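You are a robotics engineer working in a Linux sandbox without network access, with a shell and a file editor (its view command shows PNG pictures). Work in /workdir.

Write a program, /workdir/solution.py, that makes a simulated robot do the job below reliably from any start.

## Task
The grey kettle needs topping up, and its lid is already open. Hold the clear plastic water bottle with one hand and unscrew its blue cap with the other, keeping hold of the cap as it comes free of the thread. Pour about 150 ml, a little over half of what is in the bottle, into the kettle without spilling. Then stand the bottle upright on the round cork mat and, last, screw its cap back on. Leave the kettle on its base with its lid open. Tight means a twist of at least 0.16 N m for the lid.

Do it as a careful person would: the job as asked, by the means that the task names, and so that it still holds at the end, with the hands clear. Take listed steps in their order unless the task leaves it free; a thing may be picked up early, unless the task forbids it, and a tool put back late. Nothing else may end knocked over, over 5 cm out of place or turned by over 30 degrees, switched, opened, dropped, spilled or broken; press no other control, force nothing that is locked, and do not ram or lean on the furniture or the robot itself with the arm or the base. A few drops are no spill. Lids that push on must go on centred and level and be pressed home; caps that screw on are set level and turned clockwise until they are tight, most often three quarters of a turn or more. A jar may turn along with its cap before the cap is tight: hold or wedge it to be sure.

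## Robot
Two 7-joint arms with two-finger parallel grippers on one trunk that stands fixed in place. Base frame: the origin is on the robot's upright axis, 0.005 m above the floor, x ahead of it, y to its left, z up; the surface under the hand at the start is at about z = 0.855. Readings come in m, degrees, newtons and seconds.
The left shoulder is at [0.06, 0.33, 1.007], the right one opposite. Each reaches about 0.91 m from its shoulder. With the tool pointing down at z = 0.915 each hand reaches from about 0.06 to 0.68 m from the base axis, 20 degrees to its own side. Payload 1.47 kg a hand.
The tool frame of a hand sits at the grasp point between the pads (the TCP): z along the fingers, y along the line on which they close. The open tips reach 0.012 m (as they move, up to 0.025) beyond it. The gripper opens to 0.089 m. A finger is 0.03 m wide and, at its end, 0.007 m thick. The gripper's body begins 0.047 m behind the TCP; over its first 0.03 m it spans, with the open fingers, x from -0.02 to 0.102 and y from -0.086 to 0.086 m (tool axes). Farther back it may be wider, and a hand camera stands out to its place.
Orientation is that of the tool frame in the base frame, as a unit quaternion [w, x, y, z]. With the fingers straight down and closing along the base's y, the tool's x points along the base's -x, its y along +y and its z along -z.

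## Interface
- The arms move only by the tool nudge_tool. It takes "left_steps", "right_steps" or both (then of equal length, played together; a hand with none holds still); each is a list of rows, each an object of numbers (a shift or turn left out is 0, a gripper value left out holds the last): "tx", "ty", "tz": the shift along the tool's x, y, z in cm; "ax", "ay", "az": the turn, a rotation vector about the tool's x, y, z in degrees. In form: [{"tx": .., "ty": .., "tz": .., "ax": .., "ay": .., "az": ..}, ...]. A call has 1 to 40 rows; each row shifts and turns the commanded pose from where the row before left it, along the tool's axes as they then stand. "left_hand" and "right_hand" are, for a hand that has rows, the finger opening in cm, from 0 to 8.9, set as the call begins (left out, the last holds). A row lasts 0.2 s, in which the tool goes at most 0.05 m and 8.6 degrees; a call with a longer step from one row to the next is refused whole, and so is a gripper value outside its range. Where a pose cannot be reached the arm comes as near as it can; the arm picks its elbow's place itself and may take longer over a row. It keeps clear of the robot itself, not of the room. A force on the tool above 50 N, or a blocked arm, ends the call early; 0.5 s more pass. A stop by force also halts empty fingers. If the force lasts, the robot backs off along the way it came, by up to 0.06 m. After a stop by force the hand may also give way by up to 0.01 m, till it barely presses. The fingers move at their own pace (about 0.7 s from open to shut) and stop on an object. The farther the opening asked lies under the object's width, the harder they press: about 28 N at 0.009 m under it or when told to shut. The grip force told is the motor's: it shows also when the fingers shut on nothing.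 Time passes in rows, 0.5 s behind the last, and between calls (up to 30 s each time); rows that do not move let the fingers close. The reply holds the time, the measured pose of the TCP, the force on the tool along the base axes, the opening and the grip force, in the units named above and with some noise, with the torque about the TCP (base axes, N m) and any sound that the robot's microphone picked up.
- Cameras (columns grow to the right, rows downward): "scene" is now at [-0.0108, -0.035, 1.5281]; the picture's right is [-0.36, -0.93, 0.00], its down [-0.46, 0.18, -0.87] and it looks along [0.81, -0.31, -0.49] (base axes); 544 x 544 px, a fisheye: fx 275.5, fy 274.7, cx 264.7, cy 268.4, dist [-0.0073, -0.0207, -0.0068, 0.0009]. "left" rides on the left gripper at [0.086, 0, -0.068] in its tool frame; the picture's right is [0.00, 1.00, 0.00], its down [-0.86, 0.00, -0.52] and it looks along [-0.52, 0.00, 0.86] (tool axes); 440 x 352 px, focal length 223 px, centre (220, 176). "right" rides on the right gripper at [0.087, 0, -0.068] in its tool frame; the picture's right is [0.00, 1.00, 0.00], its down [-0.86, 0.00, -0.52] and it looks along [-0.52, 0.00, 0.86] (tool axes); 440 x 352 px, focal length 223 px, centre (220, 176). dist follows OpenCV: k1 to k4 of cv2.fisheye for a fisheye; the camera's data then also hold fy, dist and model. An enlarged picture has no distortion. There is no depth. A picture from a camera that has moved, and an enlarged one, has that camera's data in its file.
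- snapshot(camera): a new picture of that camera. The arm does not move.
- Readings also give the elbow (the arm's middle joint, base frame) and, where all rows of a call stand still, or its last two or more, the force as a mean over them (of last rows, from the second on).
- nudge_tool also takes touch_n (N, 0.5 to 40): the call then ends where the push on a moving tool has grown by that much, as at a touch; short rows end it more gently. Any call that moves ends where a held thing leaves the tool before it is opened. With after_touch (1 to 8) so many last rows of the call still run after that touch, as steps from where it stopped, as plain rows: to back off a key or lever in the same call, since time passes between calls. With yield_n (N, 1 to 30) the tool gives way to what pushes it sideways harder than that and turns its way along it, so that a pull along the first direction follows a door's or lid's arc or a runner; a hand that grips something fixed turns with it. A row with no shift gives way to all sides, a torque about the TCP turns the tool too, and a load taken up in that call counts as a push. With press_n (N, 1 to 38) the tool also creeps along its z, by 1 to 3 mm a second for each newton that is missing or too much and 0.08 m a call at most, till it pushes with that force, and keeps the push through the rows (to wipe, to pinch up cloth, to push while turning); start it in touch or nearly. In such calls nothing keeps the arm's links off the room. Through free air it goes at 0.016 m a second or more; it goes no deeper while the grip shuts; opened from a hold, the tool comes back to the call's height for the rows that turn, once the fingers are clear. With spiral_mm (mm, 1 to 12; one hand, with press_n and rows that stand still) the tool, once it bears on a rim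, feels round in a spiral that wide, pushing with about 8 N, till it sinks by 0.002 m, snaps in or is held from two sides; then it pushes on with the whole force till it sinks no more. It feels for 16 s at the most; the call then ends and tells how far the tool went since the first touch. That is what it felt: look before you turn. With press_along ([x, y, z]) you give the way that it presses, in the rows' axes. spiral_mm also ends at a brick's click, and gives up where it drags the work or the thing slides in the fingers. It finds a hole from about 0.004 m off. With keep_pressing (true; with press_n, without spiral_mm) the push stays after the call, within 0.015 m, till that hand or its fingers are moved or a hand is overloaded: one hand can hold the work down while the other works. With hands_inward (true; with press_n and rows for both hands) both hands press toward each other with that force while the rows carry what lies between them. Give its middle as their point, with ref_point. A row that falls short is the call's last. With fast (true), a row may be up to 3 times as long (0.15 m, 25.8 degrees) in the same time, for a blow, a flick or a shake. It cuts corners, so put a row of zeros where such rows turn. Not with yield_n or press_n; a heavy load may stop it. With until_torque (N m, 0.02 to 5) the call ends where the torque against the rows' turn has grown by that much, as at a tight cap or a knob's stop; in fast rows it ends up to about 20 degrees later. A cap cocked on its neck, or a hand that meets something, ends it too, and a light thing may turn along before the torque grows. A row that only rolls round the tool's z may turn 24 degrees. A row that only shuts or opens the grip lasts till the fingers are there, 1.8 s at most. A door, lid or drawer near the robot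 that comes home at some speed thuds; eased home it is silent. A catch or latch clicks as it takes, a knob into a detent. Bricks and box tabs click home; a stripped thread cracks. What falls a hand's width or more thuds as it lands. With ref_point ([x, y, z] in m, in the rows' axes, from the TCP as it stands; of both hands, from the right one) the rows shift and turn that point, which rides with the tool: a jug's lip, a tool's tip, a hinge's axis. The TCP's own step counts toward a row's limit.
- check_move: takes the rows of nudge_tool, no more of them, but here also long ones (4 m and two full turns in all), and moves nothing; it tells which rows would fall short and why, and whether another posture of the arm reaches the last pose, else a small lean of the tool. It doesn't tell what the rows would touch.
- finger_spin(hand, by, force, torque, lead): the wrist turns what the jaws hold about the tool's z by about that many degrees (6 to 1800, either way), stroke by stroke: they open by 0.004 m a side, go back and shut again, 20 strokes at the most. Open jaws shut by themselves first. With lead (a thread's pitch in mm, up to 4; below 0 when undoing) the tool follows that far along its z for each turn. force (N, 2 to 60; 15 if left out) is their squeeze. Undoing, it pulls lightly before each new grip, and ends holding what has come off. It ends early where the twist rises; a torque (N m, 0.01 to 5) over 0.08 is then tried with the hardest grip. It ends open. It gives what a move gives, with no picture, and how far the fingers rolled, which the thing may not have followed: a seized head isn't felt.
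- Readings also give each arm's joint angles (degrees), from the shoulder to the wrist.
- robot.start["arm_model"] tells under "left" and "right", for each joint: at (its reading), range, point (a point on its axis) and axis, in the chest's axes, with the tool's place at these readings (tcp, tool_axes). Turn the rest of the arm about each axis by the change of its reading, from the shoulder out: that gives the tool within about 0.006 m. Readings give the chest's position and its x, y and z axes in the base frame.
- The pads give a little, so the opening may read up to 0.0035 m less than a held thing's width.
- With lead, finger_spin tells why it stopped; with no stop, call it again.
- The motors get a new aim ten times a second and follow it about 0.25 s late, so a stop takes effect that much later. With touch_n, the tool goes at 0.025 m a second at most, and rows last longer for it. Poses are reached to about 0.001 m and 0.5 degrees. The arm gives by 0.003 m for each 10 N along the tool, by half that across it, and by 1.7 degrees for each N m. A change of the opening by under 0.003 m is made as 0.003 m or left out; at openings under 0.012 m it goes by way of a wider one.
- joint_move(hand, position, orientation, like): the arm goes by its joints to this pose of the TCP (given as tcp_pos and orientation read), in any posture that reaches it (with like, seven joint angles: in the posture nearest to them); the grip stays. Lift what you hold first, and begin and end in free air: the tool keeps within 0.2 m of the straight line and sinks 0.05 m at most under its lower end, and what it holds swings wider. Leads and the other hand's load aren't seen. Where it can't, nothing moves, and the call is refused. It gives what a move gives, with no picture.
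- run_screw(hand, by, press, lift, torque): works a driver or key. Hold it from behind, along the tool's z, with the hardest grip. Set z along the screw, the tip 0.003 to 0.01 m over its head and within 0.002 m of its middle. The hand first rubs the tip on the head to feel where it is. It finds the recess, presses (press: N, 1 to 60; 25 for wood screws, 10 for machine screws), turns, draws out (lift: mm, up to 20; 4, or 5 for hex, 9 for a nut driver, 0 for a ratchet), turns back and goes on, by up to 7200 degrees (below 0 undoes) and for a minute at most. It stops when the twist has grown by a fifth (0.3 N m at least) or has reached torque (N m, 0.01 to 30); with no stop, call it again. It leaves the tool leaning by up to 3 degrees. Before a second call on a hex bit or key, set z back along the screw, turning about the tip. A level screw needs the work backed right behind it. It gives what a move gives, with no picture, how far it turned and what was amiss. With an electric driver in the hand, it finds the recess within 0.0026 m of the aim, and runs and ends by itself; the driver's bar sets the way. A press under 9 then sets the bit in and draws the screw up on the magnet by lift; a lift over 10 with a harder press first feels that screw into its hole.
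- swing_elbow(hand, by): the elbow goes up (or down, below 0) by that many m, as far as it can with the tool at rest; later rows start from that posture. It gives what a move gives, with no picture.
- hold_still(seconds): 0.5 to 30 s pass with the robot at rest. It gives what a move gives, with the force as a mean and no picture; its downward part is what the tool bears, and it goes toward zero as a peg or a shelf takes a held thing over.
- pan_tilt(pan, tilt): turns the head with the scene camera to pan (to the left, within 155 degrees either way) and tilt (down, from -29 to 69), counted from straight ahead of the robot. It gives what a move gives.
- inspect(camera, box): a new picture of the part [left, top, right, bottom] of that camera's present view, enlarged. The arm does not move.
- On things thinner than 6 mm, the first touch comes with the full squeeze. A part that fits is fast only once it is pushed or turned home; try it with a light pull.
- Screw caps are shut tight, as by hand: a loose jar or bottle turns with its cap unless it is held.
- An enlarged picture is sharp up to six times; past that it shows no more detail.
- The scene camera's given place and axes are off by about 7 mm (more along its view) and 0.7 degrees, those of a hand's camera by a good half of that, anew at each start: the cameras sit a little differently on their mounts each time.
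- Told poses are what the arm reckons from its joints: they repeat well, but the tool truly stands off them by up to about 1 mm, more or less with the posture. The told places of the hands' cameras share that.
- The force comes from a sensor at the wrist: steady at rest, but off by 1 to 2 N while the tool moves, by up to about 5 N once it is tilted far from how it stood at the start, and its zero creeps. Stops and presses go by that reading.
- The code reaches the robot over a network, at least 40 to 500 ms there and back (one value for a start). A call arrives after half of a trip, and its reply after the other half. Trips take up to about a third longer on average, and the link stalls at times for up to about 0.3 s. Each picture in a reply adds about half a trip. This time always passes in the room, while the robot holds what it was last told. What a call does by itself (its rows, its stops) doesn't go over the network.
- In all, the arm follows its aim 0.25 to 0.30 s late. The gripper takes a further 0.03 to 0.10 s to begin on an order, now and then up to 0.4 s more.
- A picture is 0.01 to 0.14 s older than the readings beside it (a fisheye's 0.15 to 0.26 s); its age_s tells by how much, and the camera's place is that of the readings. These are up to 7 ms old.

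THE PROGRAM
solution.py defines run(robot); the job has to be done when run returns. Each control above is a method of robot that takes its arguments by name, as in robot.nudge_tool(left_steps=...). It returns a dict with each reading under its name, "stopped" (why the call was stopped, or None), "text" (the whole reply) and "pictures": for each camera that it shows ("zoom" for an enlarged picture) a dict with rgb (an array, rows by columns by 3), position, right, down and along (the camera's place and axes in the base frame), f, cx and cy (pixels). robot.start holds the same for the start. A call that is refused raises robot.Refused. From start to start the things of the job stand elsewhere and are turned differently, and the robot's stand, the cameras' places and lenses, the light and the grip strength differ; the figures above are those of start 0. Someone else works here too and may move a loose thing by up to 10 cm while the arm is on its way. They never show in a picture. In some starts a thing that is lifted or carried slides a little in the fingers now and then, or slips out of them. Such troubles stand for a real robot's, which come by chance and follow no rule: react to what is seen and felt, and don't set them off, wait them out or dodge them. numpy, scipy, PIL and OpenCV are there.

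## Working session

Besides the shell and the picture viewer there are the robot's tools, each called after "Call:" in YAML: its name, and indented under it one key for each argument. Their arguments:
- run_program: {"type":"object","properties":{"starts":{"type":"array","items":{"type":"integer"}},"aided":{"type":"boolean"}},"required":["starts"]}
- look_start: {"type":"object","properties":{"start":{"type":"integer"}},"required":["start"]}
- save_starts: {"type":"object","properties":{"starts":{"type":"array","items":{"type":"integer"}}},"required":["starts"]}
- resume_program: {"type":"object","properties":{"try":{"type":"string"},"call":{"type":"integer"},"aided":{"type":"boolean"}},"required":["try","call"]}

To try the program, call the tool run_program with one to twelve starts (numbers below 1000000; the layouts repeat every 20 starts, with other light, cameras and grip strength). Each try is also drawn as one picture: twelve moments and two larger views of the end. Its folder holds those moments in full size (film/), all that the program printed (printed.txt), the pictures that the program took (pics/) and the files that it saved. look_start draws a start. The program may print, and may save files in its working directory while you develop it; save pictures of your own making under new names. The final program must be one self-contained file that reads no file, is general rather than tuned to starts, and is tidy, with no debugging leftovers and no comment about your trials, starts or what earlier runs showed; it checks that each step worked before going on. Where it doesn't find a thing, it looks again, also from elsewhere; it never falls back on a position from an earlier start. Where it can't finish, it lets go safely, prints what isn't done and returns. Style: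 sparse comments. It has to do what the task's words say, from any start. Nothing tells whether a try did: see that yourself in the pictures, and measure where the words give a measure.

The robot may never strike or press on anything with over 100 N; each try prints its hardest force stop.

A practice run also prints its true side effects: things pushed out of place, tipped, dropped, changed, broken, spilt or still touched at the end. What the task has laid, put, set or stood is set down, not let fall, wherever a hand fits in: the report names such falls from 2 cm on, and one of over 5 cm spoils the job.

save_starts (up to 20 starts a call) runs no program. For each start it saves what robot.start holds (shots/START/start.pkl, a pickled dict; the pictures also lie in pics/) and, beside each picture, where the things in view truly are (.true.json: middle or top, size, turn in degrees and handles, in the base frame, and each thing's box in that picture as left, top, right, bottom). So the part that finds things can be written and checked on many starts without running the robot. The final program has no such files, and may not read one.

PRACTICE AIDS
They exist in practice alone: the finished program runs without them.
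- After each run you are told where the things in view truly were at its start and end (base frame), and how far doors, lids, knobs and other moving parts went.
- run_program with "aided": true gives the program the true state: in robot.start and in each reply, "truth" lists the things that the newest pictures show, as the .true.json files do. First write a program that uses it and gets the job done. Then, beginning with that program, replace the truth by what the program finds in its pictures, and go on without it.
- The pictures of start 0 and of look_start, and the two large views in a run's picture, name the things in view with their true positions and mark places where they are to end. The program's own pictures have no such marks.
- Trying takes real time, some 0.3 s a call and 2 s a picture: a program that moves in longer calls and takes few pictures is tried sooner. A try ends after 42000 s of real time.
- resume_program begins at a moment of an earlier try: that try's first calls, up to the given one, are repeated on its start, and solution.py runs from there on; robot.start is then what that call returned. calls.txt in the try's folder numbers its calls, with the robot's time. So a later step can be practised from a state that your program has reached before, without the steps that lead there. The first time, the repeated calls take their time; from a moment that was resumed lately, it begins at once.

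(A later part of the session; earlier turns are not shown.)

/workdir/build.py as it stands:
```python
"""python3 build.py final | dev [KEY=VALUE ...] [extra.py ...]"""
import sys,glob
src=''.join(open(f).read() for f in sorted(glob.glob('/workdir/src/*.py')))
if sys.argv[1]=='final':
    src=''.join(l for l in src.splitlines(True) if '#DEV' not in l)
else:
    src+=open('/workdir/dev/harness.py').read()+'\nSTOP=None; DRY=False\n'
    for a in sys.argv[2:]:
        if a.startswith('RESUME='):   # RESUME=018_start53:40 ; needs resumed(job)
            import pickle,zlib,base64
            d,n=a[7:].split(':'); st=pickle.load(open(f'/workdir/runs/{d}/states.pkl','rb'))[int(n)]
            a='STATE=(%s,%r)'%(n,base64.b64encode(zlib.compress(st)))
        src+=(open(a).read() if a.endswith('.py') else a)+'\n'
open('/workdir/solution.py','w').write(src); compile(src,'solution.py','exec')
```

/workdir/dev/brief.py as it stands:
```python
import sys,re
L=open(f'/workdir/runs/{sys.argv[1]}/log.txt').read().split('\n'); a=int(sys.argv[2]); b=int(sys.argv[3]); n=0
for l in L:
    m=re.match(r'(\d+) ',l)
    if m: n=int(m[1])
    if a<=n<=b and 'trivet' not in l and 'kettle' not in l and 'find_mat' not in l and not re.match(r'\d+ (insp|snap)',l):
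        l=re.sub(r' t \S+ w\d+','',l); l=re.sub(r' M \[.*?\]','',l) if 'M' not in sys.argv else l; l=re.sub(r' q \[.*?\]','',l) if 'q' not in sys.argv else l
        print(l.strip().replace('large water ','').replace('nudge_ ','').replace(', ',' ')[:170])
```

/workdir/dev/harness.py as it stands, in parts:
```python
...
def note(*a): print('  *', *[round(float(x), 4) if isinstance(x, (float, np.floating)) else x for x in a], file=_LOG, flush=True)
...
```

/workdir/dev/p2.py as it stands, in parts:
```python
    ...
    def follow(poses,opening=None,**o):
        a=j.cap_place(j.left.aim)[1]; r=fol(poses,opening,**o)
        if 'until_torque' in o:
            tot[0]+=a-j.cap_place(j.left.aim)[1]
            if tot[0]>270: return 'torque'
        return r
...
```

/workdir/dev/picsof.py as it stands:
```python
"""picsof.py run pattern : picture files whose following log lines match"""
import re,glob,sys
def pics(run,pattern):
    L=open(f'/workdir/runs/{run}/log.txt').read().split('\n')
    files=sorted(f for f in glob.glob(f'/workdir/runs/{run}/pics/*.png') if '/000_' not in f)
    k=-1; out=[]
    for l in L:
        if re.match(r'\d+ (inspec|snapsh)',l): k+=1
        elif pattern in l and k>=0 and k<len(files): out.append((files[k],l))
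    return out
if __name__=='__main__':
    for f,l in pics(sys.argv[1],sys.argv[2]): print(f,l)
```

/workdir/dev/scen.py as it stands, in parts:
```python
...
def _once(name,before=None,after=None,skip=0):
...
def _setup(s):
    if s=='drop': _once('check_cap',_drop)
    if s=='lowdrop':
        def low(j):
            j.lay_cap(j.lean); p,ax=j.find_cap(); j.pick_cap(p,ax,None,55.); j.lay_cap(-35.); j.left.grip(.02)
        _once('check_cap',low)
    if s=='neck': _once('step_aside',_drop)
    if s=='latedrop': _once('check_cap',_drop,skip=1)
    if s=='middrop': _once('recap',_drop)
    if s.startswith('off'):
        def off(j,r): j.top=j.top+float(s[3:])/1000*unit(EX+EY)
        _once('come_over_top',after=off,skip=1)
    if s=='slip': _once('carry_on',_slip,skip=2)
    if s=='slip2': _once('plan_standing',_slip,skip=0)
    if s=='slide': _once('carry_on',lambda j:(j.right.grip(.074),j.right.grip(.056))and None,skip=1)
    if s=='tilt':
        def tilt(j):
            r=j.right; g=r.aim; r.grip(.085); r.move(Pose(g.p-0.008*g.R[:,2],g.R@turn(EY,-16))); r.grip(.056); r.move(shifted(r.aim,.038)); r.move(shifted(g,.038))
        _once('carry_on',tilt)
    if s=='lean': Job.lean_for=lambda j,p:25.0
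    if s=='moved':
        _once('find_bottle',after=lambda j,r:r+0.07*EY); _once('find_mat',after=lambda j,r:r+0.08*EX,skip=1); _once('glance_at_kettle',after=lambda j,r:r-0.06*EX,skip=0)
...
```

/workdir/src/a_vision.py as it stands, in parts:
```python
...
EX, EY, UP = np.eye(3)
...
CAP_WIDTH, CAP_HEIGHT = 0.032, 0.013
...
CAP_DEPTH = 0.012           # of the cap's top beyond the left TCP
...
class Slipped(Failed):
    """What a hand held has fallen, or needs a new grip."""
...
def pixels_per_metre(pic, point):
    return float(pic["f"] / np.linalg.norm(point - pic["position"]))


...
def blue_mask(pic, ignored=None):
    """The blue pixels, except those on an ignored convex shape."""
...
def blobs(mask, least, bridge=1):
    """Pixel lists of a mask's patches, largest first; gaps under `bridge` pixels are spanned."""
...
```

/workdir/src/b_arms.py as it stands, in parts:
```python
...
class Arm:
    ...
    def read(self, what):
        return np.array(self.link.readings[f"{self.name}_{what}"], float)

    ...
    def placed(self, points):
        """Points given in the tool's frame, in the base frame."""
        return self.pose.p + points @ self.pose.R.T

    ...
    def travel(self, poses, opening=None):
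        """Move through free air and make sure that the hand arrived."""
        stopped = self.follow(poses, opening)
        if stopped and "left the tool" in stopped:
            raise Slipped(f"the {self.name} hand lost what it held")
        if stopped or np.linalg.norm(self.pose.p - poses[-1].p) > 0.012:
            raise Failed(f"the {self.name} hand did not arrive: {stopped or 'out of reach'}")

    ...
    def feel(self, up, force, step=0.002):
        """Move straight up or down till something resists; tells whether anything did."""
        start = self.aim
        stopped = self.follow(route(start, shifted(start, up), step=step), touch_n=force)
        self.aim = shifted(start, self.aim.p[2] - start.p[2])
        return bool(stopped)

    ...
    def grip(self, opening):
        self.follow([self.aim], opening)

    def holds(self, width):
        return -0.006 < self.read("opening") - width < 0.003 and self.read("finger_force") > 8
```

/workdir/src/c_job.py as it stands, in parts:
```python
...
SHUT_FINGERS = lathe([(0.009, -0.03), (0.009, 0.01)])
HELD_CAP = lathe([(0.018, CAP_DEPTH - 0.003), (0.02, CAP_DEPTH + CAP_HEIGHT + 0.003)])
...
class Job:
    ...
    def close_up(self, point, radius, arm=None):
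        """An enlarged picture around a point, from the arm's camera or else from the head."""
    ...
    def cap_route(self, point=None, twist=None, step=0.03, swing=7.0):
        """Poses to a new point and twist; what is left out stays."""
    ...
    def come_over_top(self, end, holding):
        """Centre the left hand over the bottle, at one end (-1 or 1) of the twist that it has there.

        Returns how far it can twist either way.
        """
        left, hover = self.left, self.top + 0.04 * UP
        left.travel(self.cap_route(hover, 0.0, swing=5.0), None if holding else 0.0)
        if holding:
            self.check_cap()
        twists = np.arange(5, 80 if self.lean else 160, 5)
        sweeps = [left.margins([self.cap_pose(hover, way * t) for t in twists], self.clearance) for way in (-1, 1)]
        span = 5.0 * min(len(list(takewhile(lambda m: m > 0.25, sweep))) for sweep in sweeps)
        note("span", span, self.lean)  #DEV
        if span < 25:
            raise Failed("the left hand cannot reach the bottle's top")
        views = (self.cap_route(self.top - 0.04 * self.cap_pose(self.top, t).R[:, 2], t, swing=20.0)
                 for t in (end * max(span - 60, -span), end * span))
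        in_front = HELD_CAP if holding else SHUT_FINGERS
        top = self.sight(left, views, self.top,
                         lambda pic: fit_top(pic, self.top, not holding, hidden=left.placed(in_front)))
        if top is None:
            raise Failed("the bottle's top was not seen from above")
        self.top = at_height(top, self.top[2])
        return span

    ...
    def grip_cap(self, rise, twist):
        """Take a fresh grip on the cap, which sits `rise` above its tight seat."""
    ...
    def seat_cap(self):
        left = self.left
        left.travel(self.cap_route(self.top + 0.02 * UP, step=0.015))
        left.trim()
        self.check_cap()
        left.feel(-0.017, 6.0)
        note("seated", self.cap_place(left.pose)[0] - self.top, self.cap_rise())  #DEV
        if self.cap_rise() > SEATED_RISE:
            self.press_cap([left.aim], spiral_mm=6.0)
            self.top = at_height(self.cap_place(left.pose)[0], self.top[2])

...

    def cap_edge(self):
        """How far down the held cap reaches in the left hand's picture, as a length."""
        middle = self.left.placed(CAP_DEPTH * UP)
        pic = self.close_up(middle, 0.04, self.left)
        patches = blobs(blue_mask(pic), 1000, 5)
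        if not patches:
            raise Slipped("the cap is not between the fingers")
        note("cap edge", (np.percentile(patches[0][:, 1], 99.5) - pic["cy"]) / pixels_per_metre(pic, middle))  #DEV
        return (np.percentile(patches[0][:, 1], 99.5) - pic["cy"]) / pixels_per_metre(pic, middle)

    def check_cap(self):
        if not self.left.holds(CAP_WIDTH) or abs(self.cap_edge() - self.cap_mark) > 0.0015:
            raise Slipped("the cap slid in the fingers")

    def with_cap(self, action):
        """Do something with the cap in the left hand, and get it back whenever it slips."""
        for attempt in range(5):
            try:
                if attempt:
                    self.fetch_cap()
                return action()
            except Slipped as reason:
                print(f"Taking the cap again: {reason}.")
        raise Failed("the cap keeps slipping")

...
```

Call:
run_program:
  starts: [100,101,102,103,104,105,106,107,108,110,111,112]
  aided: true

```text
start 100: the program ran to its end; ended at 238 s after 178 calls; force stops 0; side effects: none; picture: runs/024_start100/film.png
truly, at the start (base frame, m): large water bottle middle [0.549, -0.025, 0.991], turned -75.0 degrees; kettle middle [0.565, -0.309, 0.98], turned -93.0 degrees; cork trivet middle [0.407, 0.201, 0.872], turned -28.0 degrees; lid middle [0.549, -0.025, 1.113], turned -75.0 degrees
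truly, at the end (base frame, m): large water bottle middle [0.408, 0.207, 1.003], turned -43.0 degrees; kettle middle [0.565, -0.309, 0.98], turned -93.0 degrees; cork trivet middle [0.407, 0.201, 0.872], turned -28.0 degrees; lid middle [0.408, 0.207, 1.125], turned -37.0 degrees; water heater igniter button middle [0.685, 0.531, 1.386], slid to -0.0 (shut 0.0, open 0.002); plastic beaker middle [0.655, 0.07, 0.926], turned -93.0 degrees; water heater knob middle [0.684, 0.626, 1.386], turned to 0.0 degrees (shut 0.0, open 170.0); flower pot middle [0.435, 0.749, 1.032], turned -93.0 degrees; water heater pilot gas button middle [0.694, 0.686, 1.386], slid to -0.0 (shut 0.0, open 0.002)
truly, parts that move: water heater igniter button slides from 0 (shut) to 2 (open) mm: -0 at the start, -0 to -0 on the way, -0 at the end; water heater knob turns from 0 (shut) to 170 (open) degrees: 0 at the start, 0 to 0 on the way, 0 at the end; kettle switch turns from 0 (shut) to 14 (open) degrees: 0 at the start, 0 to 0 on the way, 0 at the end; kettle lid turns from 0 (shut) to 82 (open) degrees: 82 at the start, 82 to 82 on the way, 82 at the end; water heater pilot gas button slides from 0 (shut) to 2 (open) mm: -0 at the start, -0 to -0 on the way, -0 at the end; cooker gas cock turns from 0 (shut) to 90 (open) degrees: 90 at the start, 90 to 90 on the way, 90 at the end; kitchen top drawer slides from 0 (shut) to 384 (open) mm: 0 at the start, 0 to 0 on the way, 0 at the end; water heater gas cock turns from 0 (shut) to 90 (open) degrees: -0 at the start, -0 to -0 on the way, -0 at the end
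WEIGHED a [437. 421. 403. 426. 401.]
Poured about 152 ml.
WEIGHED b [265. 269. 261. 260. 260.]
WEIGHED total 155

start 101: the program ran to its end; ended at 205 s after 175 calls; force stops 0; side effects: none; picture: runs/024_start101/film.png
truly, at the start (base frame, m): large water bottle middle [0.399, -0.023, 0.991], turned 122.0 degrees; kettle middle [0.647, -0.266, 0.98], turned -89.0 degrees; cork trivet middle [0.666, 0.273, 0.872], turned 9.0 degrees; lid middle [0.399, -0.023, 1.113], turned 122.0 degrees; kettle lid middle [0.648, -0.288, 1.138], turned to 82.0 degrees (shut 0.0, open 82.0)
truly, at the end (base frame, m): large water bottle middle [0.667, 0.273, 1.003], turned 113.0 degrees; kettle middle [0.647, -0.266, 0.98], turned -89.0 degrees; cork trivet middle [0.666, 0.273, 0.872], turned 9.0 degrees; lid middle [0.667, 0.273, 1.125], turned -176.0 degrees; seedling crate middle [0.848, 0.39, 1.042], turned -89.0 degrees; water heater gas cock middle [0.831, 0.519, 1.211], turned to -0.0 degrees (shut 0.0, open 90.0); plastic beaker middle [0.862, 0.071, 0.926], turned -89.0 degrees; water heater igniter button middle [0.708, 0.581, 1.386], slid to -0.0 (shut 0.0, open 0.002); seedling crate middle [0.848, 0.39, 0.925], turned -89.0 degrees; water heater knob middle [0.7, 0.676, 1.386], turned to 0.0 degrees (shut 0.0, open 170.0); flower pot middle [0.443, 0.78, 1.032], turned -89.0 degrees
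truly, parts that move: kettle lid turns from 0 (shut) to 82 (open) degrees: 82 at the start, 82 to 82 on the way, 82 at the end; water heater igniter button slides from 0 (shut) to 2 (open) mm: -0 at the start, -0 to -0 on the way, -0 at the end; water heater knob turns from 0 (shut) to 170 (open) degrees: 0 at the start, 0 to 0 on the way, 0 at the end; kettle switch turns from 0 (shut) to 14 (open) degrees: 0 at the start, 0 to 0 on the way, 0 at the end; kitchen top drawer slides from 0 (shut) to 384 (open) mm: 0 at the start, 0 to 0 on the way, 0 at the end; water heater gas cock turns from 0 (shut) to 90 (open) degrees: -0 at the start, -0 to -0 on the way, -0 at the end; cooker gas cock turns from 0 (shut) to 90 (open) degrees: 90 at the start, 90 to 90 on the way, 90 at the end
WEIGHED a [376. 418. 419. 391. 419.]
Poured about 153 ml.
WEIGHED b [246. 236. 272. 266. 273.]
WEIGHED total 148

start 102: the program ran to its end; ended at 403 s after 294 calls; force stops 0; side effects: none; picture: runs/024_start102/film.png
truly, at the start (base frame, m): large water bottle middle [0.535, 0.06, 0.986], turned 9.0 degrees; kettle middle [0.571, -0.252, 0.975], turned -92.0 degrees; cork trivet middle [0.332, 0.112, 0.867], turned -60.0 degrees; lid middle [0.535, 0.06, 1.108], turned 9.0 degrees; kettle lid middle [0.571, -0.274, 1.133], turned to 82.0 degrees (shut 0.0, open 82.0); kettle switch middle [0.474, -0.273, 0.899], turned to 0.0 degrees (shut 0.0, open 14.0)
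truly, at the end (base frame, m): large water bottle middle [0.342, 0.116, 0.998], turned 36.0 degrees; kettle middle [0.571, -0.252, 0.975], turned -92.0 degrees; cork trivet middle [0.332, 0.112, 0.867], turned -60.0 degrees; lid middle [0.342, 0.116, 1.12], turned -88.0 degrees; water heater igniter button middle [0.666, 0.592, 1.381], slid to -0.0 (shut 0.0, open 0.002); kettle lid middle [0.571, -0.273, 1.133], turned to 81.9 degrees (shut 0.0, open 82.0); water heater gas cock middle [0.786, 0.525, 1.206], turned to -0.0 degrees (shut 0.0, open 90.0)
truly, parts that move: kettle lid turns from 0 (shut) to 82 (open) degrees: 82 at the start, 81.9 to 82 on the way, 81.9 at the end; kettle switch turns from 0 (shut) to 14 (open) degrees: 0 at the start, 0 to 0 on the way, 0 at the end; water heater gas cock turns from 0 (shut) to 90 (open) degrees: -0 at the start, -0 to -0 on the way, -0 at the end; water heater igniter button slides from 0 (shut) to 2 (open) mm: -0 at the start, -0 to -0 on the way, -0 at the end; kitchen top drawer slides from 0 (shut) to 384 (open) mm: 0 at the start, 0 to 0 on the way, 0 at the end; pan cupboard right door turns from 0 (shut) to 100 (open) degrees: 0 at the start, 0 to 0 on the way, 0 at the end; cooker gas cock turns from 0 (shut) to 90 (open) degrees: 90 at the start, 90 to 90 on the way, 90 at the end
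Taking the cap again: the left hand lost what it held.
WEIGHED a [409. 442. 414. 434. 423.]
Poured about 152 ml.
WEIGHED b [256. 267. 292. 308. 278.]
WEIGHED total 145
Taking the cap again: the cap slid in the fingers.
Taking the cap again: the cap slid in the fingers.

start 103: the program ran to its end; ended at 217 s after 170 calls; force stops 0; side effects: none; picture: runs/024_start103/film.png
truly, at the start (base frame, m): large water bottle middle [0.602, 0.124, 0.986], turned 127.0 degrees; kettle middle [0.56, -0.269, 0.975], turned -96.0 degrees; cork trivet middle [0.541, 0.344, 0.867], turned 161.0 degrees; kettle lid middle [0.559, -0.291, 1.133], turned to 82.0 degrees (shut 0.0, open 82.0); lid middle [0.602, 0.124, 1.108], turned 127.0 degrees
truly, at the end (base frame, m): large water bottle middle [0.535, 0.343, 0.998], turned 144.0 degrees; kettle middle [0.56, -0.269, 0.975], turned -96.0 degrees; cork trivet middle [0.541, 0.345, 0.867], turned 161.0 degrees; lid middle [0.535, 0.343, 1.12], turned -177.0 degrees; water heater gas cock middle [0.835, 0.488, 1.206], turned to -0.0 degrees (shut 0.0, open 90.0); seedling crate middle [0.837, 0.359, 1.036], turned -96.0 degrees; water heater igniter button middle [0.72, 0.564, 1.381], slid to -0.0 (shut 0.0, open 0.002); pot lid middle [0.589, 0.581, 0.879], turned -96.0 degrees; water heater knob middle [0.723, 0.659, 1.381], turned to 0.0 degrees (shut 0.0, open 170.0); seedling crate middle [0.837, 0.359, 0.919], turned -96.0 degrees; plastic beaker middle [0.823, 0.128, 0.921], turned -96.0 degrees
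truly, parts that move: kettle lid turns from 0 (shut) to 82 (open) degrees: 82 at the start, 81.9 to 82 on the way, 81.9 at the end; water heater knob turns from 0 (shut) to 170 (open) degrees: 0 at the start, 0 to 0 on the way, 0 at the end; kettle switch turns from 0 (shut) to 14 (open) degrees: 0 at the start, 0 to 0 on the way, 0 at the end; water heater igniter button slides from 0 (shut) to 2 (open) mm: -0 at the start, -0 to -0 on the way, -0 at the end; water heater gas cock turns from 0 (shut) to 90 (open) degrees: -0 at the start, -0 to -0 on the way, -0 at the end; cooker gas cock turns from 0 (shut) to 90 (open) degrees: 90 at the start, 90 to 90 on the way, 90 at the end; kitchen top drawer slides from 0 (shut) to 384 (open) mm: 0 at the start, 0 to 0 on the way, 0 at the end
WEIGHED a [421. 419. 412. 407. 409.]
Poured about 149 ml.
WEIGHED b [277. 269. 259. 243. 256.]
WEIGHED total 152

start 104: the program ran to its end; ended at 206 s after 167 calls; force stops 0; side effects: none; picture: runs/024_start104/film.png
truly, at the start (base frame, m): large water bottle middle [0.422, -0.032, 0.983], turned -53.0 degrees; kettle middle [0.658, -0.17, 0.972], turned -87.0 degrees; cork trivet middle [0.416, 0.214, 0.864], turned 126.0 degrees; lid middle [0.422, -0.032, 1.105], turned -53.0 degrees; kettle lid middle [0.66, -0.192, 1.131], turned to 82.0 degrees (shut 0.0, open 82.0)
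truly, at the end (base frame, m): large water bottle middle [0.424, 0.224, 0.995], turned -49.0 degrees; kettle middle [0.658, -0.17, 0.972], turned -87.0 degrees; cork trivet middle [0.416, 0.214, 0.864], turned 126.0 degrees; lid middle [0.424, 0.224, 1.118], turned 27.0 degrees; water heater igniter button middle [0.69, 0.678, 1.378], slid to -0.0 (shut 0.0, open 0.002); kettle lid middle [0.66, -0.192, 1.131], turned to 81.9 degrees (shut 0.0, open 82.0)
truly, parts that move: kettle lid turns from 0 (shut) to 82 (open) degrees: 82 at the start, 81.9 to 82 on the way, 81.9 at the end; water heater igniter button slides from 0 (shut) to 2 (open) mm: -0 at the start, -0 to -0 on the way, -0 at the end; kettle switch turns from 0 (shut) to 14 (open) degrees: 0 at the start, 0 to 0 on the way, 0 at the end; kitchen top drawer slides from 0 (shut) to 384 (open) mm: 0 at the start, 0 to 0 on the way, 0 at the end; kitchen third drawer slides from 0 (shut) to 384 (open) mm: 0 at the start, 0 to 0 on the way, 0 at the end; cooker gas cock turns from 0 (shut) to 90 (open) degrees: 90 at the start, 90 to 90 on the way, 90 at the end
WEIGHED a [404. 421. 417. 419. 422.]
Poured about 153 ml.
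WEIGHED b [258. 292. 258. 264. 266.]
WEIGHED total 156

start 105: the program ran to its end; ended at 188 s after 151 calls; force stops 0; side effects: none; picture: runs/024_start105/film.png
truly, at the start (base frame, m): large water bottle middle [0.504, 0.04, 0.984], turned -34.0 degrees; kettle middle [0.614, -0.165, 0.973], turned -85.0 degrees; cork trivet middle [0.548, 0.232, 0.865], turned 83.0 degrees; lid middle [0.504, 0.04, 1.106], turned -34.0 degrees; kettle lid middle [0.617, -0.187, 1.131], turned to 82.0 degrees (shut 0.0, open 82.0)
truly, at the end (base frame, m): large water bottle middle [0.542, 0.239, 0.996], turned -32.0 degrees; kettle middle [0.614, -0.165, 0.973], turned -85.0 degrees; cork trivet middle [0.549, 0.232, 0.865], turned 83.0 degrees; lid middle [0.542, 0.239, 1.118], turned 32.0 degrees; plastic beaker middle [0.728, 0.23, 0.919], turned -85.0 degrees; kettle lid middle [0.617, -0.186, 1.131], turned to 81.9 degrees (shut 0.0, open 82.0); kettle base cord middle [0.759, 0.055, 0.865]; seedling crate middle [0.765, 0.505, 1.034], turned -85.0 degrees; water heater gas cock middle [0.737, 0.632, 1.204], turned to -0.0 degrees (shut 0.0, open 90.0); left curtain middle [0.741, -0.085, 1.477], its own corners [[0.685, 0.346, 1.032], [0.767, -0.523, 1.027], [0.786, -0.524, 1.93], [0.703, 0.336, 1.929]], 5% lying open
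truly, parts that move: kettle lid turns from 0 (shut) to 82 (open) degrees: 82 at the start, 81.9 to 82 on the way, 81.9 at the end; water heater gas cock turns from 0 (shut) to 90 (open) degrees: -0 at the start, -0 to -0 on the way, -0 at the end; kettle switch turns from 0 (shut) to 14 (open) degrees: 0 at the start, 0 to 0 on the way, 0 at the end; kitchen top drawer slides from 0 (shut) to 384 (open) mm: 0 at the start, 0 to 0 on the way, 0 at the end; cooker gas cock turns from 0 (shut) to 90 (open) degrees: 90 at the start, 90 to 90 on the way, 90 at the end; kitchen third drawer slides from 0 (shut) to 384 (open) mm: 0 at the start, 0 to 0 on the way, 0 at the end
WEIGHED a [421. 458. 416. 422. 404.]
Poured about 148 ml.
WEIGHED b [276. 256. 262. 272. 275.]
WEIGHED total 150

start 106: the program ran to its end; ended at 216 s after 152 calls; force stops 0; side effects: none; picture: runs/024_start106/film.png
truly, at the start (base frame, m): large water bottle middle [0.576, 0.298, 0.977], turned 15.0 degrees; kettle middle [0.659, -0.18, 0.966], turned -90.0 degrees; cork trivet middle [0.395, 0.088, 0.858], turned 30.0 degrees; kettle lid middle [0.659, -0.202, 1.125], turned to 82.0 degrees (shut 0.0, open 82.0); lid middle [0.576, 0.298, 1.099], turned 15.0 degrees
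truly, at the end (base frame, m): large water bottle middle [0.39, 0.095, 0.989], turned 3.0 degrees; kettle middle [0.659, -0.18, 0.966], turned -90.0 degrees; cork trivet middle [0.395, 0.088, 0.858], turned 30.0 degrees; lid middle [0.39, 0.095, 1.111], turned 28.0 degrees; kettle lid middle [0.659, -0.202, 1.125], turned to 81.9 degrees (shut 0.0, open 82.0); kettle switch middle [0.562, -0.205, 0.89], turned to 0.0 degrees (shut 0.0, open 14.0); water heater igniter button middle [0.724, 0.666, 1.372], slid to -0.0 (shut 0.0, open 0.002)
truly, parts that move: kettle lid turns from 0 (shut) to 82 (open) degrees: 82 at the start, 81.9 to 82 on the way, 81.9 at the end; water heater igniter button slides from 0 (shut) to 2 (open) mm: -0 at the start, -0 to -0 on the way, -0 at the end; water heater gas cock turns from 0 (shut) to 90 (open) degrees: -0 at the start, -0 to -0 on the way, -0 at the end; kettle switch turns from 0 (shut) to 14 (open) degrees: 0 at the start, 0 to 0 on the way, 0 at the end; kitchen top drawer slides from 0 (shut) to 384 (open) mm: 0 at the start, 0 to 0 on the way, 0 at the end
WEIGHED a [413. 433. 428. 444. 426.]
Poured about 150 ml.
WEIGHED b [282. 271. 266. 263. 287.]
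WEIGHED total 156

start 107: the program ran to its end; ended at 366 s after 217 calls; force stops 0; side effects: none; picture: runs/024_start107/film.png
truly, at the start (base frame, m): large water bottle middle [0.342, 0.015, 0.981], turned 92.0 degrees; kettle middle [0.577, -0.262, 0.97], turned -91.0 degrees; cork trivet middle [0.418, 0.292, 0.862], turned -60.0 degrees; lid middle [0.342, 0.015, 1.103], turned 92.0 degrees; kettle lid middle [0.577, -0.284, 1.128], turned to 82.0 degrees (shut 0.0, open 82.0)
truly, at the end (base frame, m): large water bottle middle [0.418, 0.296, 0.993], turned 103.0 degrees; kettle middle [0.577, -0.262, 0.97], turned -91.0 degrees; cork trivet middle [0.418, 0.293, 0.862], turned -60.0 degrees; lid middle [0.418, 0.296, 1.115], turned 101.0 degrees; water heater igniter button middle [0.666, 0.582, 1.376], slid to -0.0 (shut 0.0, open 0.002); plastic beaker middle [0.738, 0.118, 0.916], turned -91.0 degrees; seedling crate middle [0.8, 0.387, 1.032], turned -91.0 degrees; flower pot middle [0.408, 0.79, 1.022], turned -91.0 degrees; water heater gas cock middle [0.786, 0.516, 1.201], turned to -0.0 degrees (shut 0.0, open 90.0)
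truly, parts that move: kettle lid turns from 0 (shut) to 82 (open) degrees: 82 at the start, 81.9 to 82 on the way, 81.9 at the end; water heater igniter button slides from 0 (shut) to 2 (open) mm: -0 at the start, -0 to -0 on the way, -0 at the end; water heater knob turns from 0 (shut) to 170 (open) degrees: 0 at the start, 0 to 0 on the way, 0 at the end; water heater pilot gas button slides from 0 (shut) to 2 (open) mm: -0 at the start, -0 to -0 on the way, -0 at the end; water heater gas cock turns from 0 (shut) to 90 (open) degrees: -0 at the start, -0 to -0 on the way, -0 at the end; kettle switch turns from 0 (shut) to 14 (open) degrees: 0 at the start, 0 to 0 on the way, 0 at the end; kitchen top drawer slides from 0 (shut) to 384 (open) mm: 0 at the start, 0 to 0 on the way, 0 at the end
Taking the cap again: the cap slid in the fingers.
WEIGHED a [406. 441. 433. 392. 418.]
Poured about 150 ml.
WEIGHED b [266. 240. 250. 257. 255.]
WEIGHED total 165

start 108: the program ran to its end; ended at 203 s after 152 calls; force stops 0; side effects: none; picture: runs/024_start108/film.png
truly, at the start (base frame, m): large water bottle middle [0.406, 0.035, 0.98], turned -36.0 degrees; kettle middle [0.679, -0.216, 0.969], turned -88.0 degrees; cork trivet middle [0.525, 0.438, 0.861], turned 106.0 degrees; lid middle [0.406, 0.035, 1.102], turned -36.0 degrees; kettle lid middle [0.681, -0.237, 1.127], turned to 82.0 degrees (shut 0.0, open 82.0)
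truly, at the end (base frame, m): large water bottle middle [0.528, 0.44, 0.992], turned -24.0 degrees; kettle middle [0.679, -0.216, 0.969], turned -88.0 degrees; cork trivet middle [0.526, 0.438, 0.861], turned 106.0 degrees; lid middle [0.528, 0.44, 1.114], turned 61.0 degrees; water heater igniter button middle [0.715, 0.632, 1.375], slid to -0.0 (shut 0.0, open 0.002); water heater gas cock middle [0.84, 0.574, 1.2], turned to -0.0 degrees (shut 0.0, open 90.0); seedling crate middle [0.861, 0.446, 1.03], turned -88.0 degrees; pot lid middle [0.583, 0.63, 0.873], turned -88.0 degrees
truly, parts that move: kettle lid turns from 0 (shut) to 82 (open) degrees: 82 at the start, 82 to 82 on the way, 82 at the end; water heater igniter button slides from 0 (shut) to 2 (open) mm: -0 at the start, -0 to -0 on the way, -0 at the end; kettle switch turns from 0 (shut) to 14 (open) degrees: 0 at the start, 0 to 0 on the way, 0 at the end; kitchen top drawer slides from 0 (shut) to 384 (open) mm: 0 at the start, 0 to 0 on the way, 0 at the end; water heater gas cock turns from 0 (shut) to 90 (open) degrees: -0 at the start, -0 to -0 on the way, -0 at the end; cooker gas cock turns from 0 (shut) to 90 (open) degrees: 90 at the start, 90 to 90 on the way, 90 at the end
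WEIGHED a [396. 413. 405. 424. 427.]
Poured about 153 ml.
WEIGHED b [277. 288. 273. 275. 269.]
WEIGHED total 139

start 110: the program ran to its end; ended at 196 s after 155 calls; force stops 0; side effects: none; picture: runs/024_start110/film.png
truly, at the start (base frame, m): large water bottle middle [0.415, -0.044, 0.994], turned 45.0 degrees; kettle middle [0.643, -0.224, 0.983], turned -90.0 degrees; cork trivet middle [0.418, 0.194, 0.875], turned 172.0 degrees; lid middle [0.415, -0.044, 1.116], turned 45.0 degrees; kettle lid middle [0.644, -0.246, 1.141], turned to 82.0 degrees (shut 0.0, open 82.0)
truly, at the end (base frame, m): large water bottle middle [0.413, 0.201, 1.006], turned 44.0 degrees; kettle middle [0.643, -0.224, 0.983], turned -90.0 degrees; cork trivet middle [0.418, 0.195, 0.875], turned 172.0 degrees; lid middle [0.413, 0.201, 1.128], turned 116.0 degrees; water heater igniter button middle [0.72, 0.621, 1.389], slid to -0.0 (shut 0.0, open 0.002)
truly, parts that move: kettle lid turns from 0 (shut) to 82 (open) degrees: 82 at the start, 82 to 82 on the way, 82 at the end; water heater igniter button slides from 0 (shut) to 2 (open) mm: -0 at the start, -0 to -0 on the way, -0 at the end; kettle switch turns from 0 (shut) to 14 (open) degrees: 0 at the start, 0 to 0 on the way, 0 at the end; kitchen top drawer slides from 0 (shut) to 384 (open) mm: 0 at the start, 0 to 0 on the way, 0 at the end; kitchen third drawer slides from 0 (shut) to 384 (open) mm: 0 at the start, 0 to 0 on the way, 0 at the end; cooker gas cock turns from 0 (shut) to 90 (open) degrees: 90 at the start, 90 to 90 on the way, 90 at the end
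WEIGHED a [387. 408. 410. 413. 414.]
Poured about 148 ml.
WEIGHED b [247. 291. 242. 246. 288.]
WEIGHED total 150

start 111: the program ran to its end; ended at 208 s after 167 calls; force stops 0; side effects: none; picture: runs/024_start111/film.png
truly, at the start (base frame, m): large water bottle middle [0.567, 0.033, 0.995], turned -129.0 degrees; kettle middle [0.625, -0.224, 0.984], turned -85.0 degrees; cork trivet middle [0.426, 0.278, 0.876], turned -40.0 degrees; lid middle [0.567, 0.033, 1.117], turned -129.0 degrees; kettle lid middle [0.628, -0.246, 1.142], turned to 82.0 degrees (shut 0.0, open 82.0)
truly, at the end (base frame, m): large water bottle middle [0.435, 0.282, 1.007], turned -107.0 degrees; kettle middle [0.625, -0.224, 0.984], turned -85.0 degrees; cork trivet middle [0.426, 0.279, 0.876], turned -40.0 degrees; lid middle [0.435, 0.282, 1.129], turned -76.0 degrees; water heater igniter button middle [0.624, 0.625, 1.39], slid to -0.0 (shut 0.0, open 0.002); plastic beaker middle [0.691, 0.167, 0.93], turned -85.0 degrees; water heater gas cock middle [0.751, 0.572, 1.215], turned to -0.0 degrees (shut 0.0, open 90.0); flower pot middle [0.346, 0.804, 1.036], turned -85.0 degrees
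truly, parts that move: kettle lid turns from 0 (shut) to 82 (open) degrees: 82 at the start, 81.9 to 82 on the way, 81.9 at the end; water heater igniter button slides from 0 (shut) to 2 (open) mm: -0 at the start, -0 to -0 on the way, -0 at the end; water heater gas cock turns from 0 (shut) to 90 (open) degrees: -0 at the start, -0 to -0 on the way, -0 at the end; kettle switch turns from 0 (shut) to 14 (open) degrees: 0 at the start, 0 to 0 on the way, 0 at the end; cooker gas cock turns from 0 (shut) to 90 (open) degrees: 90 at the start, 90 to 90 on the way, 90 at the end; kitchen top drawer slides from 0 (shut) to 384 (open) mm: 0 at the start, 0 to 0 on the way, 0 at the end
WEIGHED a [452. 398. 405. 405. 368.]
Poured about 149 ml.
WEIGHED b [262. 287. 232. 295. 270.]
WEIGHED total 129

start 112: the program ran to its end; ended at 375 s after 233 calls; force stops 0; side effects: none; picture: runs/024_start112/film.png
truly, at the start (base frame, m): large water bottle middle [0.559, 0.086, 0.99], turned 157.0 degrees; kettle middle [0.616, -0.195, 0.979], turned -91.0 degrees; cork trivet middle [0.411, 0.346, 0.871], turned 73.0 degrees; lid middle [0.559, 0.086, 1.112], turned 157.0 degrees; kettle lid middle [0.616, -0.216, 1.137], turned to 82.0 degrees (shut 0.0, open 82.0)
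truly, at the end (base frame, m): large water bottle middle [0.413, 0.351, 1.002], turned -156.0 degrees; kettle middle [0.616, -0.195, 0.979], turned -91.0 degrees; cork trivet middle [0.411, 0.346, 0.871], turned 73.0 degrees; lid middle [0.413, 0.351, 1.124], turned -73.0 degrees; water heater igniter button middle [0.703, 0.65, 1.385], slid to -0.0 (shut 0.0, open 0.002); plastic beaker middle [0.735, 0.187, 0.925], turned -91.0 degrees
truly, parts that move: kettle lid turns from 0 (shut) to 82 (open) degrees: 82 at the start, 82 to 82 on the way, 82 at the end; water heater igniter button slides from 0 (shut) to 2 (open) mm: -0 at the start, -0 to -0 on the way, -0 at the end; kettle switch turns from 0 (shut) to 14 (open) degrees: 0 at the start, 0 to 0 on the way, 0 at the end; kitchen top drawer slides from 0 (shut) to 384 (open) mm: 0 at the start, 0 to 0 on the way, 0 at the end; water heater gas cock turns from 0 (shut) to 90 (open) degrees: -0 at the start, -0 to -0 on the way, -0 at the end; cooker gas cock turns from 0 (shut) to 90 (open) degrees: 90 at the start, 90 to 90 on the way, 90 at the end; pan cupboard right door turns from 0 (shut) to 100 (open) degrees: 0 at the start, 0 to 0 on the way, 0 at the end
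WEIGHED a [419. 419. 410. 417. 425.]
Poured about 147 ml.
WEIGHED b [284. 291. 273. 286. 288.]
WEIGHED total 132
Taking the cap again: the cap slid in the fingers.
```

```bash
cd /workdir; for s in 102 107 112; do echo == $s; grep -E "\* (pick|lay|seated|felt|cap edge|overhang|tight|=====)|left the tool|heard" runs/024_start$s/log.txt | sed -e 's/ F .*!!//' -e 's/bias.*//' | cut -c1-150; done; grep -h -E "seated|SLID" runs/024_*/log.txt
```

```text
== 102
  * ===== find the things
  * ===== take hold of the bottle
  * ===== unscrew the cap
  * felt [0.5356 0.0593 1.1136]
  * cap edge 0.0451
37 nudge_ left=23 t 54.4 w25 [0.4598, 0.3001, 1.1994] ['heard: thud', 'stopped in row 23 (left hand): the held thing left the tool; the commanded pose
  * pick [0.4594 0.3002 0.8601] [0. 0. 1.] lean 0.0 twist -15.0 0.9833
  * cap edge 0.0431
  * overhang 0.0016
  * cap edge 0.0432
  * ===== pour the water
  * ===== stand the bottle on the mat
  * ===== screw the cap back on
  * cap edge 0.0453
  * lay [0.42   0.43   0.9421] yaw -74.4652 lean 0.0 0.982
  * pick [0.4196 0.4277 0.8601] [0. 0. 1.] lean 0.0 twist -15.0 0.9833
  * cap edge 0.0429
  * overhang 0.0019
  * cap edge 0.044
  * cap edge 0.0469
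  * lay [0.42   0.43   0.9421] yaw -74.4652 lean 0.0 0.982
  * pick [0.4198 0.4296 0.8601] [0. 0. 1.] lean 0.0 twist -15.0 0.9833
  * cap edge 0.0433
  * overhang 0.0019
  * cap edge 0.0429
  * cap edge 0.0429
  * seated [ 0.0002 -0.0007  0.005 ] 0.0031
  * tight [ 0.0004 -0.0005  0.0018] 263.8832 [-0.06  0.09 -0.19]
== 107
  * ===== find the things
  * ===== take hold of the bottle
  * ===== unscrew the cap
  * felt [0.3436 0.0152 1.1091]
  * cap edge 0.0463
  * cap edge 0.0499
  * lay [0.5    0.43   0.9376] yaw -77.1929 lean 0.0 0.958
  * pick [0.4994 0.4266 0.8556] [0. 0. 1.] lean 0.0 twist -15.0 0.9833
  * cap edge 0.0452
  * overhang 0.0016
  * cap edge 0.0463
  * ===== pour the water
  * ===== stand the bottle on the mat
  * ===== screw the cap back on
  * cap edge 0.046
  * cap edge 0.0457
  * seated [0.0003 0.0002 0.0101] 0.0085
  * tight [-0.0003 -0.0001  0.0007] 263.2677 [ 0.03  0.04 -0.22]
== 112
  * ===== find the things
  * ===== take hold of the bottle
  * ===== unscrew the cap
  * felt [0.5592 0.0853 1.118 ]
  * cap edge 0.0509
  * cap edge 0.0509
  * cap edge 0.051
  * ===== pour the water
  * ===== stand the bottle on the mat
  * ===== screw the cap back on
  * cap edge 0.0509
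  * cap edge 0.0528
  * lay [0.4173 0.129  0.9461] yaw 20.9413 lean 14.0 0.9083
  * pick [0.4189 0.1317 0.8645] [0. 0. 1.] lean 14.0 twist -15.0 0.9833
  * cap edge 0.0466
  * overhang 0.0054
  * cap edge 0.0455
  * cap edge 0.0464
  * seated [ 0.0004 -0.0013  0.0079] 0.0025
  * tight [ 0.0007 -0.0015  0.0004] 264.9129 [-0.07 -0.06 -0.27]
  * hold [-0.0125  0.     -0.0039] SLID
  * hold [-0.0153 -0.      0.0052] SLID
  * seated [ 0.     -0.      0.0096] 0.0096
  * seated [-0.     -0.0002  0.009 ] 0.009
  * seated [ 0.0002 -0.0007  0.005 ] 0.0031
  * seated [ 0.0004 -0.0011  0.0023] 0.0023
  * hold [-0.0213  0.     -0.0072] SLID
  * hold [-0.0209  0.     -0.0084] SLID
  * hold [-0.0205  0.     -0.0079] SLID
  * hold [-0.0223  0.      0.0036] SLID
  * seated [ 0.0009 -0.      0.0091] 0.0091
  * seated [-0.0002 -0.0007  0.0029] 0.0029
  * seated [ 0.0002 -0.0001  0.0032] 0.0032
  * seated [0.0003 0.0002 0.0101] 0.0085
  * seated [ 0.0002 -0.0001  0.0029] 0.0029
  * seated [-0.0001  0.0001  0.0031] 0.0031
  * seated [-0.0001 -0.0005  0.0026] 0.0026
  * seated [ 0.0004 -0.0013  0.0079] 0.0025
```

```bash
cd /workdir && cat > dev/caprel.py <<'E'
import sys,re,ast,numpy as np
for r in sys.argv[1:]:
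    print('==',r); p=None; lid=None; last=None
    for l in open(f'/workdir/runs/{r}/log.txt'):
        m=re.match(r'(\d+) nudge_ .*left=\d+ .*?w\d+ (\[.*?\]).* o ([\d.]+)',l)
        if m: n=int(m[1]); p=np.array(ast.literal_eval(m[2])); o=float(m[3])
        m=re.match(r'\s+T lid (\[.*?\]) (\S+) (\S+)',l)
        if m: lid=np.array(ast.literal_eval(m[1])); tilt=m[3]
        if 'cap edge' in l: print(n,l.strip(),np.round(1000*(lid-p),1),'tilt',tilt)
E
python3 dev/caprel.py 024_start102 024_start107 024_start112; python3 dev/brief.py 024_start102 33 45
```

```text
== 024_start102
33 * cap edge 0.0451 [  0.7  -0.3 -17.5] tilt 0
57 * cap edge 0.0431 [ -0.5  -0.1 -18.7] tilt 0
76 * cap edge 0.0432 [ -0.3   0.1 -19.7] tilt 0
181 * cap edge 0.0453 [ -0.2  -0.2 -16.9] tilt 0
208 * cap edge 0.0429 [  1.2  -0.4 -19. ] tilt 0
226 * cap edge 0.044 [  0.6  -0.7 -17.4] tilt 1
233 * cap edge 0.0469 [ -0.7   0.9 -14.5] tilt 1
260 * cap edge 0.0433 [ -0.4  -0.5 -19. ] tilt 0
278 * cap edge 0.0429 [  0.   -0.2 -19.8] tilt 1
285 * cap edge 0.0429 [ -0.5  -0.3 -19.5] tilt 0
== 024_start107
32 * cap edge 0.0463 [ -1.1  -0.1 -18.9] tilt 0
36 * cap edge 0.0499 [ -0.9  -1.5 -14.9] tilt 0
63 * cap edge 0.0452 [ -0.4  -0.8 -19.2] tilt 0
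82 * cap edge 0.0463 [ -0.4  -0.7 -17.7] tilt 0
200 * cap edge 0.046 [ -0.4  -0.4 -18.9] tilt 0
207 * cap edge 0.0457 [ -0.7  -0.3 -18.4] tilt 0
== 024_start112
33 * cap edge 0.0509 [  0.7   1.7 -18. ] tilt 0
41 * cap edge 0.0509 [  2.3   2.6 -16.5] tilt 0
45 * cap edge 0.051 [  2.7   0.8 -16.2] tilt 0
159 * cap edge 0.0509 [  3.1   0.7 -17.2] tilt 0
166 * cap edge 0.0528 [  0.4   2.8 -14.4] tilt 1
194 * cap edge 0.0466 [  1.9  -1.5 -22.5] tilt 0
212 * cap edge 0.0455 [  3.4   1.3 -22.2] tilt 1
219 * cap edge 0.0464 [  0.7   4.  -23. ] tilt 1
33 left=27 [0.5353 0.0593 1.1285] F [1.0 1.7 2.4] o 0.0316
T bottle [0.536 0.059 0.986] 8.0 0
T lid [0.536 0.059 1.111] -42.0 0
* cap edge 0.0451
35 touch_n=5.0 left=7 [0.5352 0.0593 1.1392] F [0.0 0.2 0.0] o 0.0316
T bottle [0.536 0.06 0.986] 8.0 0
T lid [0.536 0.059 1.122] -42.0 0
36 left=2 [0.5351 0.0594 1.1648] F [0.0 0.4 -0.9] o 0.0316
T bottle [0.536 0.059 0.986] 8.0 0
T lid [0.536 0.059 1.148] -42.0 0
37 left=23 [0.4598 0.3001 1.1994] F [-0.1 0.3 -0.1] o 0.0204 !! ['heard: thud' 'stopped in row 23 (left hand): the held thing left the tool; the commanded pose is now the
T lid [0.46 0.301 0.896] -176.0 0
38 left=7 [0.3601 0.4297 1.3027] F [0.0 0.6 -0.4] o 0.0204
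T lid [0.46 0.301 0.867] -176.0 0
* wears_cap 0.0017
40 right_hand=8.9 right=1 [0.536 0.0568 0.9591] F [1.2 -0.9 -0.09] o 0.0888
41 right=11 [0.5137 0.0133 1.1934] F [1.0 -0.7 -0.3] o 0.0888
42 right=17 [0.3288 -0.4375 1.2911] F [-0.2 -0.7 0.0] o 0.0888
43 left_hand=5.0 left=1 [0.36 0.4294 1.3028] F [0.11 0.26 -0.23] o 0.0504
44 left=1 [0.36 0.4294 1.3028] F [0.11 0.24 -0.21] o 0.0504
```

```bash
cd /workdir && python3 - <<'E'
s=open('src/c_job.py').read()
a=s.index('    def cap_edge(self):'); b=s.index('    def with_cap(self')
s=s[:a]+'''    def cap_edge(self):
        """How deep the held cap reaches into the fingers, up to a constant."""
        middle = self.left.placed(CAP_DEPTH * UP)
        pic = self.close_up(middle, 0.04, self.left)
        patches = blobs(blue_mask(pic), 1000, 5)
        if not patches or not self.left.holds(CAP_WIDTH):
            raise Slipped("the cap is not between the fingers")
        note("cap edge", 1.2 * (np.percentile(patches[0][:, 1], 99.5) - pic["cy"]) / pixels_per_metre(pic, middle))  #DEV
        return 1.2 * (np.percentile(patches[0][:, 1], 99.5) - pic["cy"]) / pixels_per_metre(pic, middle)

    def check_cap(self):
        """Allow for a cap that has slid a little deeper into the fingers; any other slide calls for a new grip."""
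        deeper = self.cap_edge() - self.cap_mark
        if not -0.002 < deeper < self.cap_overhang + 0.007:
            raise Slipped("the cap slid in the fingers")
        if deeper > 0.0015:
            self.cap_mark, self.cap_overhang = self.cap_mark + deeper, self.cap_overhang - deeper
            note("overhang now", self.cap_overhang)  #DEV

'''+s[b:]
s=s.replace("twists = np.arange(5, 80 if self.lean else 160, 5)","twists = np.arange(5, 80 if self.lean or holding else 160, 5)")
s=s.replace("in_front = HELD_CAP if holding else SHUT_FINGERS","in_front = HELD_CAP + self.cap_overhang * UP if holding else SHUT_FINGERS")
s=s.replace('''        left.feel(-0.017, 6.0)
''','''        left.feel(self.cap_overhang - 0.018, 6.0)
''')
open('src/c_job.py','w').write(s)
s=open('dev/scen.py').read()
s=s.replace("    if s=='lean':","""    if s.startswith('creep'):
        d=float(s[5:])/1000; u=Job.unscrew
        def uns(j,span):
            Job.unscrew=u; j.top=j.top-d*UP; u(j,span); j.top=j.top+d*UP; j.cap_mark-=d
        Job.unscrew=uns
    if s=='torq':
        def tq(j,r):
            j.grip_cap(0,0); M=[]
            for t in (0.5,1,1.5,2,2.5,3,4,5,6,8,10,14,20,30): j.left.travel(j.cap_route(twist=t)); M.append(j.left.read('moment')[2])
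            print('UNDO',*M); j.left.follow(j.cap_route(twist=-40),until_torque=.25); j.left.grip(.05)
        _once('screw_on',after=tq)
    if s=='lean':""")
open('dev/scen.py','w').write(s)
E
grep -n "def unscrew" -A16 src/c_job.py; python3 dev/p2.py | awk '{print $1,$0~/ok/?"ok":$0}' | tr '\n' ' '; python3 -c "
exec(open('dev/picsof.py').read())
print(pics('024_start110','fit_top'))" | tail -3 | cut -c1-600
```

```text
474:    def unscrew(self, span):
475-        left = self.left
476-        stroke = THREAD_PITCH * span / 180
477-        for rise in np.arange(0.0, 3 * THREAD_PITCH, stroke):
478-            self.grip_cap(min(rise, THREAD_PITCH), -span)
479-            end = self.cap_place(left.aim)[0] + stroke * UP
480-            left.travel(self.cap_route(twist=8 - span, swing=3.0))
481-            left.travel(self.cap_route(end, span, swing=12.0))
482-            self.cap_mark = self.cap_edge()
483-            if not left.feel(0.012, 5.0) or not left.holds(CAP_WIDTH):
484-                self.capped = False
485-                return
486-            left.travel(self.cap_route(end))
487-        raise Failed("the cap does not come off")
488-
489-    def step_aside(self):
490-        """Hold the cap left of where the bottle will pass, low and well over the counter."""
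0 ok 1 ok 2 ok 3 ok 4 ok 5 ok 6 ok 7 ok 8 ok 10 ok 11 ok 12 ok 13 ok 14 ok 15 ok 16 ok 17 ok 18 ok 19 ok Traceback (most recent call last):
  File "<string>", line 2, in <module>
    exec(open('dev/picsof.py').read())
    ~~~~^^^^^^^^^^^^^^^^^^^^^^^^^^^^^^
  File "<string>", line 12, in <module>
IndexError: list index out of range
```

```bash
cd /workdir && python3 - <<'E'
s=open('src/c_job.py').read()
s=s.replace("        if not patches or not self.left.holds(CAP_WIDTH):\n","        if not patches:\n")
s=s.replace("        if not -0.002 < deeper < self.cap_overhang + 0.007:\n","        if not (self.left.holds(CAP_WIDTH) and -0.002 < deeper < self.cap_overhang + 0.007):\n")
open('src/c_job.py','w').write(s)
E
python3 build.py dev DRY=True "SCEN={13:'creep5 torq',14:'creep4 torq',15:'torq',16:'creep3',17:'middrop',18:'torq',19:'latedrop',8:'off8',3:'off3',1:'torq',6:'slip slide',2:'neck'}" dev/scen.py
```

```text
(no output)
```

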